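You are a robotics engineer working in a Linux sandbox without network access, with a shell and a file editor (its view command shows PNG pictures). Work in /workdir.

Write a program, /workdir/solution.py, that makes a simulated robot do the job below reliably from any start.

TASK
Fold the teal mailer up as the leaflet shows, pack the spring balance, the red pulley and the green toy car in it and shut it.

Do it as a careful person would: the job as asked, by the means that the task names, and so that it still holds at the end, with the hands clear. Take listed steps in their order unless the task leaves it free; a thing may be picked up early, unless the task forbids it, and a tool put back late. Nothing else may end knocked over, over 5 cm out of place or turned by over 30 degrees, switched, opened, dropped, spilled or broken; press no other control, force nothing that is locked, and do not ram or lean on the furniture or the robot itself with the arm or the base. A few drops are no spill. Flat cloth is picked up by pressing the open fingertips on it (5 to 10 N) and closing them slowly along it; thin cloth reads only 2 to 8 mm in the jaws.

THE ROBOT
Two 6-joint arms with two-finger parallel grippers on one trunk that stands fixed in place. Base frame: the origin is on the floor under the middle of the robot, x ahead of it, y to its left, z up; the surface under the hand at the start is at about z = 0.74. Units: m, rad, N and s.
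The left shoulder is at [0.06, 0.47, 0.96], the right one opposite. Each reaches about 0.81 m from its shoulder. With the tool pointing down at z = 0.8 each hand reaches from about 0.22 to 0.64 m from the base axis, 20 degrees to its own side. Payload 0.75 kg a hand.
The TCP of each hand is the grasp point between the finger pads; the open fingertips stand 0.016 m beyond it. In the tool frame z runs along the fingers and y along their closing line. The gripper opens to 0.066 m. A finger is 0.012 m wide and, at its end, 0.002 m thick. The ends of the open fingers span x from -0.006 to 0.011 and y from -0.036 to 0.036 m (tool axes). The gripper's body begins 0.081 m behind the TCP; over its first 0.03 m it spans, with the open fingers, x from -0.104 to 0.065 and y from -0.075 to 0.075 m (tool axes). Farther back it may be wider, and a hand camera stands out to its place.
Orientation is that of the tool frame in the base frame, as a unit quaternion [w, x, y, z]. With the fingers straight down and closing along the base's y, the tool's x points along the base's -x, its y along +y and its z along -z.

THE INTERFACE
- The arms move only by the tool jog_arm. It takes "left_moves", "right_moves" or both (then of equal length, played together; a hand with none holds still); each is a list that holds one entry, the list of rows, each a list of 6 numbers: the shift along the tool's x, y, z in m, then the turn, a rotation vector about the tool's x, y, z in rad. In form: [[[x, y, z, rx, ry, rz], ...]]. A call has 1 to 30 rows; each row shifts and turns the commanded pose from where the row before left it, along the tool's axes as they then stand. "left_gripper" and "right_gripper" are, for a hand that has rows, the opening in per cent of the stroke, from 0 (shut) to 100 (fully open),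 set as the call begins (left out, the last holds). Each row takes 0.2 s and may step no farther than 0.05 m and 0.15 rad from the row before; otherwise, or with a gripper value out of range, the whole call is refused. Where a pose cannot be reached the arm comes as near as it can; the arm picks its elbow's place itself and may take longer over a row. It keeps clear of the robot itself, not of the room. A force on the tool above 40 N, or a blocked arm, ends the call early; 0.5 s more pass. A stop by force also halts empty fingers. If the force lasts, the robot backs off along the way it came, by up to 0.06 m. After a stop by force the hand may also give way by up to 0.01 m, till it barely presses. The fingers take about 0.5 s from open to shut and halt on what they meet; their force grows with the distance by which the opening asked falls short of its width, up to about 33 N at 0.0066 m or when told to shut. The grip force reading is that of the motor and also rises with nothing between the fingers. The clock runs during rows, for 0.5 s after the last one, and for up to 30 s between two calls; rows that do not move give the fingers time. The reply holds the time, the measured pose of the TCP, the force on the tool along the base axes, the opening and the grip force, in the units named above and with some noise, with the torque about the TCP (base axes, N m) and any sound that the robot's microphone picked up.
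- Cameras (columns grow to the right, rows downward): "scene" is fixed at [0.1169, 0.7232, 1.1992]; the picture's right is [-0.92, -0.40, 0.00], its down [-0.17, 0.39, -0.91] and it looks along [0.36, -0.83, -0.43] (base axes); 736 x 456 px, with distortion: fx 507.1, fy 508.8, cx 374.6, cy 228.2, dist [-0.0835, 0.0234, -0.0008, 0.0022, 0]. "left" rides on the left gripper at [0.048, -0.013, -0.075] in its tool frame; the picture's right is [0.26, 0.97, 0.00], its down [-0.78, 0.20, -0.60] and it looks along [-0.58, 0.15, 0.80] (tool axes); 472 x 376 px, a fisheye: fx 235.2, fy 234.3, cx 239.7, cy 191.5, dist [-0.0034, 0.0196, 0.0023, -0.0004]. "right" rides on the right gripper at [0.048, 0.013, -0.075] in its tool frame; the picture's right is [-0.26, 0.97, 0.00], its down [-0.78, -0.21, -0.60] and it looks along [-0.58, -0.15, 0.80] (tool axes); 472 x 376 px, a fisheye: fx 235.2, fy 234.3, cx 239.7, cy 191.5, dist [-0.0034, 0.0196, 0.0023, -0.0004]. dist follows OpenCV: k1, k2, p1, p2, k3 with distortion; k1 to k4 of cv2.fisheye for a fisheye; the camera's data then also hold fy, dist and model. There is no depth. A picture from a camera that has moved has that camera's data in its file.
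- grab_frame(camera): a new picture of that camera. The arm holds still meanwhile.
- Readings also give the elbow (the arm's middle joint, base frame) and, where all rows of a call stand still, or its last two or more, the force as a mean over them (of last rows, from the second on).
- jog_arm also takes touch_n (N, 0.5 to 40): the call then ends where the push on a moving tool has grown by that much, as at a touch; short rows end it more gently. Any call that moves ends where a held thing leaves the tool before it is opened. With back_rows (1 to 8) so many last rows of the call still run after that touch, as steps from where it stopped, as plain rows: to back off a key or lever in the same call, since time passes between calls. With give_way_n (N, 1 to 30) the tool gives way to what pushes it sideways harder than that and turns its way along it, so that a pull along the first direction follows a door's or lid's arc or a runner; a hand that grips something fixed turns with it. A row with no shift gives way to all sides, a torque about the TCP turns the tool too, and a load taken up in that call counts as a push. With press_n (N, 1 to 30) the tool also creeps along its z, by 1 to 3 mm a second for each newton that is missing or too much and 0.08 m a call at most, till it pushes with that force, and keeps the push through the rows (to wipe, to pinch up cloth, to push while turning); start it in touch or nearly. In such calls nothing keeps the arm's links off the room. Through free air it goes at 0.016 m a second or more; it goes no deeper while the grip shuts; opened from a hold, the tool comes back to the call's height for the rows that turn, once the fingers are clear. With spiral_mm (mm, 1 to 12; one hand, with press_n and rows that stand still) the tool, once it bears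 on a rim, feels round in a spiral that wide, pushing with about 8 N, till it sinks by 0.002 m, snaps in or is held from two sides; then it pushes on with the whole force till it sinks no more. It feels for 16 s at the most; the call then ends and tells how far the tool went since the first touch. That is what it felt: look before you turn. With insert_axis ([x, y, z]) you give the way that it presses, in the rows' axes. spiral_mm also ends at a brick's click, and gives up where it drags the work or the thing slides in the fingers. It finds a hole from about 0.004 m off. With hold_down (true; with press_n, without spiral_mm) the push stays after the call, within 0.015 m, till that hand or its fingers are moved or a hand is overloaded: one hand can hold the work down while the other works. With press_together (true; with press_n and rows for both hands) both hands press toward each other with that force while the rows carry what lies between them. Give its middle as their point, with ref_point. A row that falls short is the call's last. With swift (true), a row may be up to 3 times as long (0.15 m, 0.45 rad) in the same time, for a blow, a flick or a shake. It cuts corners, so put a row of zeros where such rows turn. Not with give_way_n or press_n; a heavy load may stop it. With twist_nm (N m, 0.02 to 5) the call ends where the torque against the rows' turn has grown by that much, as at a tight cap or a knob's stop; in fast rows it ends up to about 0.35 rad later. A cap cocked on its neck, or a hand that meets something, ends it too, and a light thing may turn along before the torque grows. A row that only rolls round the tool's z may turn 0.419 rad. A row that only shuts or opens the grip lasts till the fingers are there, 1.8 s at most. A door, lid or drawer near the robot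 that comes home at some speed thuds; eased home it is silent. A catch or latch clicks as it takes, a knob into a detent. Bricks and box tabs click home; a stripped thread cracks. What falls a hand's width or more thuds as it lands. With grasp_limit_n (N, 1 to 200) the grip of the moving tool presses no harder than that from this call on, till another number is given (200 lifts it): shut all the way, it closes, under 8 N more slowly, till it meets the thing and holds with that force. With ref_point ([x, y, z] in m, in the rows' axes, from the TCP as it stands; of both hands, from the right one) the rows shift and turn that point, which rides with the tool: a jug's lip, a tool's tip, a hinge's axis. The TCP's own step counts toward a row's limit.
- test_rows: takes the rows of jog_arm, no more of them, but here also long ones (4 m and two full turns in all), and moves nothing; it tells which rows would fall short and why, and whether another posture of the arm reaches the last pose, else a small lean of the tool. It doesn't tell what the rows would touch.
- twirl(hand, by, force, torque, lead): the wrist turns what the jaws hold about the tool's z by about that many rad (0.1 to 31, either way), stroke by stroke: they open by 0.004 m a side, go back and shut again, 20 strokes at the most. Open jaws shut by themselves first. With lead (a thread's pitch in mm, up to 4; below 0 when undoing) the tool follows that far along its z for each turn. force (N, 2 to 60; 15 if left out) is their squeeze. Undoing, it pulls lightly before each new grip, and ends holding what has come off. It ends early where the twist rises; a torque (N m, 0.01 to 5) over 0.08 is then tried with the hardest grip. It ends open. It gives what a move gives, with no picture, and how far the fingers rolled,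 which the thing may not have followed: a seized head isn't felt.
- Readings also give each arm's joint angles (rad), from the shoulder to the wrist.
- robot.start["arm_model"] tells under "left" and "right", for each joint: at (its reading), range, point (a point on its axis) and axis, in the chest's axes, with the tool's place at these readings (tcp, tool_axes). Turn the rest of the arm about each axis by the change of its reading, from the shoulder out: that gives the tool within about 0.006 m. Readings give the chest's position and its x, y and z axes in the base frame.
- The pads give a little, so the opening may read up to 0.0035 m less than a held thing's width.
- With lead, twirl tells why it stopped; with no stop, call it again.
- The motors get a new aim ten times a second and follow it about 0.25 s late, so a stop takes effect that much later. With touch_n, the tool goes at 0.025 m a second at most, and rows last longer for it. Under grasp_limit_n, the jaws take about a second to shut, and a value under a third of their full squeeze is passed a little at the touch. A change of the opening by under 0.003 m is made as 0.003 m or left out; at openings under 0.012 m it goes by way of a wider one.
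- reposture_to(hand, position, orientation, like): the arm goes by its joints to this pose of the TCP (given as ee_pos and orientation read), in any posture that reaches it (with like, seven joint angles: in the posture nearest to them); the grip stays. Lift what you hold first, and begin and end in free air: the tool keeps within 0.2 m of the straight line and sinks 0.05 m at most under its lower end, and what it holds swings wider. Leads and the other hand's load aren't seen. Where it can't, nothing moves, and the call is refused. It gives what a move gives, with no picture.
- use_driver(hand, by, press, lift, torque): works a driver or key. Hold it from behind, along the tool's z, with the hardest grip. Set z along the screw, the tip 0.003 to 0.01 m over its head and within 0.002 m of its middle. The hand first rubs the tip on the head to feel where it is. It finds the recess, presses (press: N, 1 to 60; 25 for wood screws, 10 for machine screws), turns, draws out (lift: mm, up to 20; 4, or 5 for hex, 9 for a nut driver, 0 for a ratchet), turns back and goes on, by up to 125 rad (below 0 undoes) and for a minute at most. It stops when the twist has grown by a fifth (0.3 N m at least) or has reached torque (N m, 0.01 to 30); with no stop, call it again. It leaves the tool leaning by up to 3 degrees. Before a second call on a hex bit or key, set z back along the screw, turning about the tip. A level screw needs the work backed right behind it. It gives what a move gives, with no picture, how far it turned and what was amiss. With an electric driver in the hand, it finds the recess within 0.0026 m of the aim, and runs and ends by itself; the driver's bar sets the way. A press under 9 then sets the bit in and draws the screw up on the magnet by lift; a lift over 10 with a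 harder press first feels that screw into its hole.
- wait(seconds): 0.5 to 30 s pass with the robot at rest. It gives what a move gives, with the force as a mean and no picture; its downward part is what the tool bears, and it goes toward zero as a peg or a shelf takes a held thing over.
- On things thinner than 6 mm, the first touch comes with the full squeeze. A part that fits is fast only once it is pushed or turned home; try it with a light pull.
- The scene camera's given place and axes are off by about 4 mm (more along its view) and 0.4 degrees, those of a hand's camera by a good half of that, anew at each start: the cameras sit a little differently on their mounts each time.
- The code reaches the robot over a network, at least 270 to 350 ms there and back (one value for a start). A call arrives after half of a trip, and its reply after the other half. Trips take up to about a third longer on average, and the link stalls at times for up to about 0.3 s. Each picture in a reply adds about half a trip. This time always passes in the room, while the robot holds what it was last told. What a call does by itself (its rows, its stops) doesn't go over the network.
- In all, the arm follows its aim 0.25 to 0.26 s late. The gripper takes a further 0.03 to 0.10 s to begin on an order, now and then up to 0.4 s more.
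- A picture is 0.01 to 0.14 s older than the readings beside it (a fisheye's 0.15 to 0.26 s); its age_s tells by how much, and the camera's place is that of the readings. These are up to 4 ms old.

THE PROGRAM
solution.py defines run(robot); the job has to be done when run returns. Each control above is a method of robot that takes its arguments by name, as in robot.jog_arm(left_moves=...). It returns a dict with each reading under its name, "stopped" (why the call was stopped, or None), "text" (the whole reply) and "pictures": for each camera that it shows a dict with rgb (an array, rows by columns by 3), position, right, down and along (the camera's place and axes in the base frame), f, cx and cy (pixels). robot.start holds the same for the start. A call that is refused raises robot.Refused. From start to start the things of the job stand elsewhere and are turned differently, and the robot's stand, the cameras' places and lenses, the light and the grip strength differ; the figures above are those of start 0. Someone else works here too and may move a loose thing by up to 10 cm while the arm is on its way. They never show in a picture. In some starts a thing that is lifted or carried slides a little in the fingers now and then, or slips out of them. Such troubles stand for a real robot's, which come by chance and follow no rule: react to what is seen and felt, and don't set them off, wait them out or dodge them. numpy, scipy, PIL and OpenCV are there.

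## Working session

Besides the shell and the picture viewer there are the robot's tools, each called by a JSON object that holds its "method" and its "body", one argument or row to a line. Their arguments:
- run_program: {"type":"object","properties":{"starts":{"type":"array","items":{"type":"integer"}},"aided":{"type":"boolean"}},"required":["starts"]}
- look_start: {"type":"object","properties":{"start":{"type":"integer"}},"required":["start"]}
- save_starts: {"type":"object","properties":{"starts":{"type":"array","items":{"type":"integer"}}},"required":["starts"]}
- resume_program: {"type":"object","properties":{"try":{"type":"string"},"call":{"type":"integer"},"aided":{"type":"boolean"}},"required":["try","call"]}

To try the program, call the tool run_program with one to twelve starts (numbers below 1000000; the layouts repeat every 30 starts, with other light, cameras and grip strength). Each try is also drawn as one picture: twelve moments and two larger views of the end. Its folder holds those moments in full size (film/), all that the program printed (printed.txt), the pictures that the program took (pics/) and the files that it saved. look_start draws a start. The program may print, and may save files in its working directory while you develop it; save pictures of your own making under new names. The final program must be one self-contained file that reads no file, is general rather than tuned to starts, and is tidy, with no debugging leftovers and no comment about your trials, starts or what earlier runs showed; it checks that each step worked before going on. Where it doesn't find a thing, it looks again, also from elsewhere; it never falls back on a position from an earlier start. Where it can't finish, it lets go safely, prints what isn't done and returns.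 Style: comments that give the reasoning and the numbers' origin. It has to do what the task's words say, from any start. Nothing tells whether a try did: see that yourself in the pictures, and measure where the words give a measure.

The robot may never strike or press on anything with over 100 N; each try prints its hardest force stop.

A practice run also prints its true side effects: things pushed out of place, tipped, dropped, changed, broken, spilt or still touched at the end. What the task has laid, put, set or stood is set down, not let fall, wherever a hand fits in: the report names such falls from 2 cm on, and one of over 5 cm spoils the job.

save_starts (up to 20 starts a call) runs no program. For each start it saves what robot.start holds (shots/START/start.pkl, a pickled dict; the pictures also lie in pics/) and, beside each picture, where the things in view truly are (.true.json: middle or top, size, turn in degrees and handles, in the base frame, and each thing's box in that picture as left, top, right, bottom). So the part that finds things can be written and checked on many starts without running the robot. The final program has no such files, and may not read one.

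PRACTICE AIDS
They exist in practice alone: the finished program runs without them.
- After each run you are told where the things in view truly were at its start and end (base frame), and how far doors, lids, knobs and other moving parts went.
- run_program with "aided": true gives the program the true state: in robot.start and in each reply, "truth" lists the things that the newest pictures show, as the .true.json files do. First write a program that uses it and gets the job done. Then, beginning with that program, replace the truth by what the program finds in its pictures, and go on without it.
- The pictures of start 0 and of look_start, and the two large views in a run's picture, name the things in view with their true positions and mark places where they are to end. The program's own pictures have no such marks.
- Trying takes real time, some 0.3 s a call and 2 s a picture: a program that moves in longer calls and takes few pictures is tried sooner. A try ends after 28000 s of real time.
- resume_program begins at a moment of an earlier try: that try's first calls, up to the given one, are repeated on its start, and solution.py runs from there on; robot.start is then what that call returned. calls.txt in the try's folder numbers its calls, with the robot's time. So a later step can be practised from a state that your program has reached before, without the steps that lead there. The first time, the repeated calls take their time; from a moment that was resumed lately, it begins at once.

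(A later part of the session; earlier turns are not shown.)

```bash
cd /workdir && ls dev && wc -l dev/*.py && cat dev/parts.txt
```

```text
a.py
acc.pkl
b.py
band.py
c.py
cal.pkl
chk.py
core.py
dbg.py
e1.py
e2.py
e3.py
env.py
ex.py
geo.py
lib0.py
m0.png
m1.png
m2.png
mk.py
mk.sh
model.py
mont.py
o.sh
p.sh
parts.txt
z.png
   10 dev/a.py
   23 dev/b.py
   19 dev/band.py
    7 dev/c.py
   53 dev/chk.py
  149 dev/core.py
   48 dev/dbg.py
   11 dev/e1.py
    7 dev/e2.py
   19 dev/e3.py
   34 dev/env.py
  126 dev/ex.py
   74 dev/geo.py
   47 dev/lib0.py
   12 dev/mk.py
   95 dev/model.py
   10 dev/mont.py
  744 total
geo.py model.py core.py ex.py
```

```bash
cd /workdir/dev && cat geo.py model.py
```

```text
import json, pickle, time
import numpy as np, cv2
from scipy.spatial.transform import Rotation as Rot
from scipy.optimize import least_squares
def A(*a): return np.array(a, float)
def unit(v): v=np.asarray(v,float); return v/np.linalg.norm(v)
def rotv(v): return Rot.from_rotvec(v).as_matrix()
def logr(R): return Rot.from_matrix(R).as_rotvec()
def q2R(q): return Rot.from_quat([q[1],q[2],q[3],q[0]]).as_matrix()
def R2q(R): q=Rot.from_matrix(R).as_quat(); return [q[3],q[0],q[1],q[2]]
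def Rx(a): return rotv([np.radians(a),0,0])
def Ry(a): return rotv([0,np.radians(a),0])
def Rz(a): return rotv([0,0,np.radians(a)])
def T_(R=np.eye(3),p=(0,0,0)):
    T=np.eye(4);T[:3,:3]=R;T[:3,3]=p;return T
def inv(T): return T_(T[:3,:3].T,-T[:3,:3].T@T[:3,3])
def app(T,p): return np.asarray(p)@T[:3,:3].T+T[:3,3]
def camT(c):
    R=np.array([c['right'],c['down'],c['along']],float).T
    u,_,v=np.linalg.svd(R); return T_(u@v,c['position'])
def proj_c(c,P):
    P=np.atleast_2d(P); d=np.asarray(c['dist'],float)
    if c['model']=='fisheye':
        r=np.hypot(P[:,0],P[:,1])+1e-12; t=np.arctan2(r,P[:,2]); t2=t*t
        s=t*(1+t2*(d[0]+t2*(d[1]+t2*(d[2]+t2*d[3]))))/r
        x,y=P[:,0]*s,P[:,1]*s
    else:
        z=np.maximum(P[:,2],1e-3); a,b=P[:,0]/z,P[:,1]/z; r2=np.minimum(a*a+b*b,2.0)
        s=1+r2*(d[0]+r2*(d[1]+r2*d[4]))
        x=a*s+2*d[2]*a*b+d[3]*(r2+2*a*a); y=b*s+d[2]*(r2+2*b*b)+2*d[3]*a*b
    return np.stack([c['f']*x+c['cx'],c['fy']*y+c['cy']],1)
def proj(c,P,T=None): return proj_c(c,app(inv(camT(c) if T is None else T),P))
def rays_c(c,px):
    px=np.atleast_2d(np.asarray(px,float)); d=np.asarray(c['dist'],float)
    x=(px[:,0]-c['cx'])/c['f']; y=(px[:,1]-c['cy'])/c['fy']
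    if c['model']=='fisheye':
        r=np.hypot(x,y)+1e-12; t=r.copy()
        for _ in range(8):
            t2=t*t; t=r/(1+t2*(d[0]+t2*(d[1]+t2*(d[2]+t2*d[3]))))
        return np.stack([np.sin(t)*x/r,np.sin(t)*y/r,np.cos(t)],1)
    a,b=x.copy(),y.copy()
    for _ in range(8):
        r2=a*a+b*b; s=1+r2*(d[0]+r2*(d[1]+r2*d[4]))
        a,b=(x-2*d[2]*a*b-d[3]*(r2+2*a*a))/s,(y-d[2]*(r2+2*b*b)-2*d[3]*a*b)/s
    v=np.stack([a,b,np.ones_like(a)],1); return v/np.linalg.norm(v,axis=1,keepdims=True)
def onplane(c,px,z,T=None):
    T=camT(c) if T is None else T
    v=rays_c(c,px)@T[:3,:3].T; return T[:3,3]+v*((z-T[2,3])/v[:,2])[:,None]
SIGN={'left':-1.,'right':1.}
def shoulder(h): return A(.06,-.47*SIGN[h],.96)
L1,L1OFF,L2,L3=np.hypot(.3,.06),np.arctan2(.06,.3),.3,.1998
QLO=A(-3.054,-1.815,.035,-3.054,-1.833,-3.054);QHI=A(3.054,1.222,3.107,3.054,2.199,3.054)
TOOL0=np.array([[0,0,1],[0,1,0],[-1,0,0]],float)
def fk(h,q,allp=False):
    s=SIGN[h]; R=rotv([0,0,s*q[0]]); p=shoulder(h)
    e=p+R@rotv([0,q[1]+L1OFF,0])@A(0,0,L1)
    R=R@rotv([0,q[1]+q[2]-np.pi/2,0]); w=e+R[:,0]*L2
    R=R@rotv([s*q[3],0,0])@rotv([0,q[4],0])@rotv([s*q[5],0,0])@TOOL0
    T=T_(R,w+R[:,2]*L3)
    return (T,e,w) if allp else T
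def ik(h,T,flip=False):
    s=SIGN[h]; w=T[:3,3]-T[:3,2]*L3-shoulder(h); d=np.linalg.norm(w)
    az=np.arctan2(w[1],w[0]); el=np.arctan2(w[2],np.hypot(w[0],w[1]))
    c=(L1*L1+d*d-L2*L2)/(2*L1*d)
    if abs(c)>1: return None
    up=el+np.arccos(c); q1=np.pi/2-up-L1OFF
    bend=np.pi-np.arccos((L1*L1+L2*L2-d*d)/(2*L1*L2)); q2=bend+L1OFF
    R=(rotv([0,0,az])@rotv([0,q1+q2-np.pi/2,0])).T@T[:3,:3]@TOOL0.T
    q4=np.arccos(np.clip(R[0,0],-1,1)); q3=np.arctan2(R[1,0],-R[2,0]); q5=np.arctan2(R[0,1],R[0,2])
    if flip: q4=-q4; q3=(q3+2*np.pi)%(2*np.pi)-np.pi; q5=(q5+2*np.pi)%(2*np.pi)-np.pi
    return A(s*az,q1,q2,s*q3,q4,s*q5)
def toolR(z,xhint):
    z=unit(z); x=unit(np.asarray(xhint,float)-z*np.dot(xhint,z)); return np.array([x,np.cross(z,x),z]).T
DOWN=np.diag([-1.,1,-1])
TH=3.0
def mirror(poly,su,sv): return [(u*su,v*sv) for u,v in poly]
def make_panels():
    # name: parent, pivot (u,v), axis (u,v), outline; the outline's closing edge is the hinge
    P={'base':(None,(0,0),(1,0),[(-54,-88.2),(54,-88.2),(54,88.2),(-54,88.2)])}
    notch=[(-113+10*np.cos(a),10*np.sin(a)) for a in np.linspace(-np.pi/2,np.pi/2,5)]
    P['front']=('base',(-54,0),(0,1),[(-54,-85),(-113,-85)]+notch+[(-113,85),(-54,85)])
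    P['back']=('base',(54,0),(0,-1),[(54,-85),(113,-85),(113,85),(54,85)])
    P['lid']=('back',(113,0),(0,-1),[(113,-76.7),(217.7,-76.7),(217.7,76.7),(113,76.7)])
    t=[(217.7,72.5),(254,72),(263,69),(269.5,62.5),(272,53)]
    P['tuck']=('lid',(217.7,0),(0,-1),mirror(t,1,-1)+t[::-1])
    for s,n in((1,'L'),(-1,'R')):
        ear=[(58,85),(58,130),(61,134),(94.5,134),(108.5,110),(110.5,85)]
        P['fear'+n]=('front',(0,85*s),(s,0),mirror(ear,-1,s))
        P['bear'+n]=('back',(0,85*s),(s,0),mirror(ear,1,s))
        P['outer'+n]=('base',(0,88.2*s),(s,0),mirror([(-55,88.2),(-55,147.3),(55,147.3),(55,88.2)],1,s))
        P['top'+n]=('outer'+n,(0,147.3*s),(s,0),mirror([(-51.5,147.3),(-51.5,154.1),(51.5,154.1),(51.5,147.3)],1,s))
        P['inner'+n]=('top'+n,(0,154.1*s),(s,0),mirror([(-51.5,154.1),(-48.5,212),(48.5,212),(51.5,154.1)],1,s))
        P['wing'+n]=('lid',(0,76.7*s),(s,0),mirror([(115,76.7),(118,90),(128,104),(160,127),(194,127),(211,76.7)],1,s))
    return P
PANELS=make_panels()
def frames(ang):
    F={}
    for n,(par,piv,ax,_) in PANELS.items():
        if par is None: F[n]=np.eye(4); continue
        R=rotv(np.radians(ang.get(n,0.))*A(*ax,0)); p=A(*piv,TH/2)/1e3
        F[n]=F[par]@T_(R,p-R@p)
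    return F
def inside(poly,q):
    a=np.asarray(poly,float); b=np.roll(a,-1,0)
    x,y=q[:,0,None],q[:,1,None]
    c=((a[:,1]>y)!=(b[:,1]>y))&(x<(b[:,0]-a[:,0])*(y-a[:,1])/(b[:,1]-a[:,1]+1e-12)+a[:,0])
    return c.sum(1)%2==1
def make_rim(step=3.):
    out={}
    for n,(_,_,_,poly) in PANELS.items():
        pts=[];nrm=[]
        for a,b in zip(np.array(poly,float),np.roll(np.array(poly,float),-1,0)):
            l=np.linalg.norm(b-a); k=max(1,int(l/step)); q=a+(b-a)*((np.arange(k)+.5)/k)[:,None]
            e=A(b[1]-a[1],a[0]-b[0])/l
            if inside(poly,((a+b)/2+e*.2)[None])[0]: e=-e
            free=np.ones(k,bool)
            for m in PANELS:
                if m!=n: free&=~inside(PANELS[m][3],q+e*1.)
            pts.append(q[free]); nrm.append(np.tile(e,(free.sum(),1)))
        out[n]=(np.vstack(pts)/1e3,np.vstack(nrm))
    return out
RIM=make_rim()
def first_hit(F,o,d):
    best=np.full(len(d),np.inf); who=np.full(len(d),-1)
    for i,(n,(_,_,_,poly)) in enumerate(PANELS.items()):
        Ti=inv(F[n]); oo=app(Ti,o); dd=d@Ti[:3,:3].T
        t=(TH/2e3-oo[2])/(dd[:,2]+1e-12); q=(oo+dd*t[:,None])[:,:2]*1e3
        ok=(t>0)&(t<best)&inside(poly,q); best[ok]=t[ok]; who[ok]=i
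    return best,who
def tealness(rgb):
    f=cv2.GaussianBlur(rgb.astype(np.float32),(0,0),.6)
    return ((f[...,1]+f[...,2])/2-f[...,0])/(f.sum(2)/3+15)
def sample(im,p): return cv2.remap(im,p[...,0].astype(np.float32),p[...,1].astype(np.float32),cv2.INTER_LINEAR,borderMode=cv2.BORDER_CONSTANT,borderValue=float('nan'))
def outline(c,C,ang):
    """C: camera in the mailer frame. Visible rim points against non-mailer background."""
    F=frames(ang); o=C[:3,3]; N=[];Q=[];P=[];E=[]
    for n,(q,e) in RIM.items():
        if not len(q): continue
        z=TH/1e3 if app(inv(F[n]),o)[2]>TH/2e3 else 0.
        q3=np.c_[q,np.full(len(q),z)]; N+=[n]*len(q); Q.append(q3); P.append(app(F[n],q3)); E.append(np.c_[e,np.zeros(len(e))]@F[n][:3,:3].T)
    N=np.array(N);Q=np.vstack(Q);P=np.vstack(P);E=np.vstack(E)
    Tn=np.vstack([np.cross(np.c_[RIM[n][1],np.zeros(len(RIM[n][1]))],[0,0,1])@F[n][:3,:3].T for n in RIM if len(RIM[n][0])])
    p=proj(c,P,C); t=proj(c,P+Tn*1e-3,C)-p; nn=np.c_[t[:,1],-t[:,0]]; nn/=np.linalg.norm(nn,axis=1,keepdims=True)+1e-9
    nn*=np.sign(((proj(c,P+E*1e-3,C)-p)*nn).sum(1))[:,None]
    H,W=c['rgb'].shape[:2]; ok=(p[:,0]>3)&(p[:,0]<W-4)&(p[:,1]>3)&(p[:,1]<H-4)&(app(inv(C),P)[:,2]>.01)
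    N,Q,P,p,nn=N[ok],Q[ok],P[ok],p[ok],nn[ok]
    d=P-o; r=np.linalg.norm(d,axis=1); t,_=first_hit(F,o,d/r[:,None]); seen=t>r-.008
    _,w=first_hit(F,o,rays_c(c,p+nn*5)@C[:3,:3].T)
    return N,Q,P,p,nn,seen,w<0
def find_edges(teal,bright,p,nn,reach):
    s=np.arange(-reach-3,reach+3.01,.5); pts=p[:,None]+nn[:,None]*s[None,:,None]
    v=sample(teal,pts); g=v[:,:-6]-v[:,6:]; sc=s[3:-3]
    g=np.nan_to_num(g); k=np.argmax(g*(1-.3*(sc/reach)**2),1); i=np.arange(len(k)); k=np.clip(k,1,len(sc)-2)
    a,b,cc=g[i,k-1],g[i,k],g[i,k+1]; off=sc[k]+.25*np.clip((a-cc)/(a-2*b+cc-1e-9),-1,1)
    br=sample(bright,pts); outv=br[i,np.minimum(k+9,len(s)-1)]; inv_=br[i,np.maximum(k-3,0)]
    return off,(b>.12)&(outv>inv_*.9)
def fit_cam(c,C,ang={},reaches=(25,12,6,3,3)):
    teal=tealness(c['rgb']); bright=c['rgb'].astype(np.float32).mean(2)
    for reach in reaches:
        N,Q,P,p,nn,seen,bg=outline(c,C,ang); k=seen&bg; N,Q,P,p,nn=N[k],Q[k],P[k],p[k],nn[k]
        off,ok=find_edges(teal,bright,p,nn,reach); N,Q,P,tg,nn=N[ok],Q[ok],P[ok],(p+nn*off[:,None])[ok],nn[ok]
        f=lambda x:((proj(c,P,C@T_(rotv(x[:3]),x[3:]))-tg)*nn).sum(1)
        r=least_squares(f,np.zeros(6),loss='cauchy',f_scale=reach/5,x_scale=[1,1,1,.2,.2,.2]); C=C@T_(rotv(r.x[:3]),r.x[3:])
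    return C,r.fun,N,Q,tg
def draw(c,C,ang={},sc=2,tg=None):
    im=cv2.resize(c['rgb'][...,::-1].copy(),None,fx=sc,fy=sc,interpolation=cv2.INTER_CUBIC)
    N,Q,P,p,nn,seen,bg=outline(c,C,ang)
    for q,b in zip(p[seen],bg[seen]): cv2.circle(im,tuple(int(v) for v in((q+.5)*sc-.5)*16),12,(0,0,255) if b else(255,0,255),-1,cv2.LINE_AA,4)
    return im
```

```bash
cd /workdir/dev && cat core.py
```

```text
HANDS=('left','right')
TABLE=.74
TIP=.016
def pitch_loads(h,q):
    T,e,w=fk(h,q,True); s=shoulder(h); d=A(np.cos(SIGN[h]*q[0]),np.sin(SIGN[h]*q[0]),0); c=w+T[:3,2]*.1
    return (.6*(e-s)+(w-s)+1.5*(c-s))@d,((w-e)+1.5*(c-e))@d
def dead_band(h,q):
    a,b=pitch_loads(h,q)
    return A(0,BAND[0]*a,BAND[1]*b,0,0,0),A(.0017,BAND[2]*a,BAND[3]*b,.003,.004,.003)
STIFF=A(60,290,250,30,90,20)
def jacobian(h,q,at=(0,0,TIP)):
    p=app(fk(h,q),at); return np.array([(app(fk(h,q+d),at)-p)/1e-5 for d in np.eye(6)*1e-5])
BAND=[.0154,.013,.0117,.014]
class Arm:
    def __init__(s,h,start):
        s.h=h; s.dq=np.zeros(6); s.mount=np.eye(4); s.cmd=T_(DOWN,A(*start[h+'_ee_pos'])+A(0,0,.006)); s.update(start)
        s.edge=np.zeros((3,6)); s.exact=False; s.push=np.zeros(3); s.at=A(0,0,TIP); s.side=np.zeros(6); s.goal=s.true(); s.grip=100
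    def update(s,r):
        h=s.h; s.read=T_(q2R(r[h+'_orientation']),r[h+'_ee_pos']); s.q=ik(h,s.read,r[h+'_joint angles'][5]<0)
        if s.q is None: s.q=np.delete(r[h+'_joint angles'],2)
        s.gap=r[h+'_finger_gap']; s.force=A(*r[h+'_force'])
    def true(s): return fk(s.h,s.q+s.dq)
    def plan(s,Ts,comp=True,push=None):
        """commanded poses for the true poses Ts"""
        out=[]; q0=s.q.copy(); side=s.side.copy()
        f0=s.push; s.push=f0 if push is None else A(*push)
        for i,T in enumerate(Ts):
            q=ik(s.h,T)
            if q is None: raise ValueError('unreachable %s %s'%(s.h,T[:3,3]))
            q=q-s.dq; d=q-q0
            if comp:
                mv=abs(d)>.001; side=np.where(mv,np.sign(d),side); q0=np.where(mv,q,q0)
            J=jacobian(s.h,q,s.at); give=J@(f0+(s.push-f0)*(i+1)/len(Ts))/STIFF; more=J@(s.push-f0)/STIFF
            if push is not None: side=np.where(~mv&(abs(more)>.002),np.sign(more),side)
            c,w=dead_band(s.h,q); out.append(fk(s.h,q+give-c+side*w-s.edge[side.astype(int),range(6)]))
        s.side=side
        return out
    def learn(s,q0,gain=.5):
        if not s.exact: return
        c,w=dead_band(s.h,s.q); e=s.q-ik(s.h,s.cmd)-c+s.side*w
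        for j in range(6):
            k=int(s.side[j])
            if k and (s.q[j]-q0[j])*k>.001: s.edge[k,j]+=gain*np.clip(e[j]-s.edge[k,j],-.006,.006)
            elif k and (e[j]-s.edge[k,j])*k<0: s.edge[k,j]+=gain*np.clip(e[j]-s.edge[k,j],-.006,.006)
        s.edge[0]=(s.edge[1]+s.edge[-1])/2
def between(a,b,t): return T_(a[:3,:3]@rotv(logr(a[:3,:3].T@b[:3,:3])*t),a[:3,3]*(1-t)+b[:3,3]*t)
def dist(a,b): return np.linalg.norm(a[:3,3]-b[:3,3]),np.linalg.norm(logr(a[:3,:3].T@b[:3,:3]))
class Rig:
    def __init__(s,robot):
        s.r=robot; s.arm={h:Arm(h,robot.start) for h in HANDS}; s.last=robot.start; s.n=0; s.log=[]; s.M=None; s.ang={}; s.views=[]
    def call(s,name,**kw):
        r=getattr(s.r,name)(**kw); s.n+=1
        if name!='grab_frame':
            s.last=r
            for a in s.arm.values(): a.update(r)
        return r
    def send(s,C,**kw):
        """C: hand -> commanded poses, equally many"""
        rows={h:[] for h in C}; poses={h:[] for h in C}; cur={h:s.arm[h].cmd for h in C}
        for i in range(len(next(iter(C.values())))):
            k=max(int(max(d/.045,a/.14))+1 for d,a in(dist(cur[h],C[h][i]) for h in C))
            for h in C:
                a=cur[h]
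                for j in range(1,k+1):
                    b=between(a,C[h][i],j/k); d=inv(cur[h])@b; cur[h]=b; poses[h].append(b)
                    rows[h].append([float(v) for v in(*d[:3,3],*logr(d[:3,:3]))])
        n=len(rows[h])
        for a in range(0,n,30):
            r=s.call('jog_arm',**{h+'_moves':[rows[h][a:a+30]] for h in C},**kw)
            notes=[ln for ln in r['text'].split('\n') if not ln.startswith(('clock','left_','right_','chest','left joints','right joints','stops so far'))]
            if notes: s.say('   !',' | '.join(notes)[:260])
            cut=bool(r['stopped']) or 'approached as far' in r['text']
            for h in C:
                s.arm[h].cmd=s.arm[h].read.copy() if cut else poses[h][min(a+29,n-1)]
                if cut: s.arm[h].goal=s.arm[h].true(); s.arm[h].side[:]=0
            if cut: break
        return not cut
    def move(s,left=None,right=None,step=.03,turn=.12,still=0,comp=True,free=False,push={},rows=1,tag='',**kw):
        q0={h:a.q for h,a in s.arm.items()}
        G={h:(T if isinstance(T,list) else [T]) for h,T in(('left',left),('right',right)) if T is not None}
        P={h:[] for h in G}
        for i in range(len(next(iter(G.values())))):
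            a={h:G[h][i-1] if i else s.arm[h].goal for h in G}
            k=max(max(rows,int(max(d/step,t/turn)-1e-6)+1) for d,t in(dist(a[h],G[h][i]) for h in G))
            for h in G: P[h]+=[between(a[h],G[h][i],j/k) for j in range(1,k+1)]
        C={}
        for h in G:
            C[h]=s.arm[h].plan(P[h],comp,push.get(h)); C[h]+=[C[h][-1]]*still; s.arm[h].goal=G[h][-1]
            if h+'_gripper' in kw: s.arm[h].grip=kw[h+'_gripper']
        ok=s.send(C,**kw); s.note(tag,G)
        if ok and free:
            for h in G: s.arm[h].learn(q0[h])
        return ok
    def settle(s,*hands,tol=.001,tries=2):
        for _ in range(tries):
            G={h:s.arm[h].goal for h in hands if dist(s.arm[h].true(),s.arm[h].goal)[0]>tol}
            if G: s.move(**G,free=True,tag='_settle')
    def anchor(s,h,T):
        a=s.arm[h]; T=fk(h,ik(h,T)-a.dq)
        s.call('reposture_to',hand=h,position=[float(v) for v in T[:3,3]],orientation=[float(v) for v in R2q(T[:3,:3])])
        a.cmd=T; a.goal=a.true(); a.side[:]=0; a.exact=True; s.note('anchor',[h])
    def look(s,cam,tag=''):
        r=s.call('grab_frame',camera=cam); c=dict(r['pictures'][cam]); c['name']=cam
        if cam in s.arm: c['q']=s.arm[cam].q.copy(); c['X']=inv(s.arm[cam].read)@camT(c); c['gap']=s.arm[cam].gap
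        s.pic(c,r,tag)
        return c
    def cam_pose(s,c):
        if c['name'] not in s.arm: return camT(c)
        a=s.arm[c['name']]; return fk(a.h,c['q']+a.dq)@c['X']@a.mount
def small(x): return T_(rotv(x[:3]),x[3:6])
def log6(T): return np.r_[logr(T[:3,:3]),T[:3,3]]
def flat_pose(x): return T_(rotv([0,0,x[2]]),[x[0],x[1],TABLE])
def yaw_of(M): return np.arctan2(M[1,0],M[0,0])
def add_view(g,c,reaches):
    C,res,N,Q,tg=fit_cam(c,inv(g.M)@g.cam_pose(c),reaches=reaches)
    if len(res)<80 or np.median(abs(res))>.7: g.say('bad view',len(res)); return
    N,Q,P,p,nn,seen,bg=outline(c,C,{}); k=seen&bg; off,ok=find_edges(tealness(c['rgb']),c['rgb'].astype(np.float32).mean(2),p[k],nn[k],3)
    P,p,nn=P[k][ok],p[k][ok],nn[k][ok]
    J=np.array([((proj(c,P,C@small(d))-p)*nn).sum(1)/1e-5 for d in np.eye(6)*1e-5]).T
    S=np.linalg.inv(J.T@J/2.**2)+np.diag([.003]*3+[.0005]*3)**2
    g.views.append(dict(h=c['name'],q=c['q'],X=c['X'],C=C,W=np.linalg.cholesky(np.linalg.inv(S)).T))
def calibrate(g):
    sig=A(.02,.02,.025,.04,.04,.03,.004,.004,.004,.002,.002,.002)
    def res(x):
        M=flat_pose(x[24:]); o=[x[:12]/sig,x[12:24]/sig]
        for v in g.views:
            y=x[:12] if v['h']=='left' else x[12:24]
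            o.append(v['W']@log6(inv(M@v['C'])@fk(v['h'],v['q']+y[:6])@v['X']@small(y[6:])))
        return np.concatenate(o)
    x=np.r_[np.concatenate([np.r_[a.dq,log6(a.mount)] for a in g.arm.values()]),g.M[0,3],g.M[1,3],yaw_of(g.M)]
    r=least_squares(res,x,loss='soft_l1',f_scale=2.,x_scale=.01); x=r.x
    for a,y in zip(g.arm.values(),(x[:12],x[12:24])): a.dq=y[:6]; a.mount=small(y[6:]); a.goal=a.true()
    g.M=flat_pose(x[24:]); return r
def hand_R(z,x): return toolR(z,x)
def survey(g):
    m=g.M[:3,3]
    for h in HANDS:
        s=-SIGN[h]; first=True
        for dx,dy,z,lean,roll in((.05,0,.93,(-.3,.45),0),(.07,.04,.85,(-.3,.15),-1.2),(.04,-.02,.84,(-.1,.8),-.2),(.08,0,.86,(-.3,.7),1.0),(.13,.0,.86,(-.55,.5),0)):
            p=A(m[0]+dx,m[1]+dy*s,z)
            for k in range(30):
                T=T_(toolR((lean[0],-s*lean[1],-1),(-np.cos(roll),-s*np.sin(roll),0)),p); q=ik(h,T)
                if q is not None and q[2]>.5: break
                p=p+unit((shoulder(h)-p)*[1,1,0])*.01
            if first: g.anchor(h,T)
            else: g.move(**{h:T},tag='_survey',free=True)
            add_view(g,g.look(h,'cal'),(30,20,12,6,3,3) if first else(16,10,6,3,3)); r=calibrate(g); first=False
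        g.move(**{h:T_(toolR((0,-.3*s,-1),(-1,0,0)),(.35,m[1]+s*.27,.95))},tag='_park',free=True)
    g.say('cal',np.round(r.x*1e3,1).tolist(),'rms',np.round(r.fun[24:].std(),2))
```

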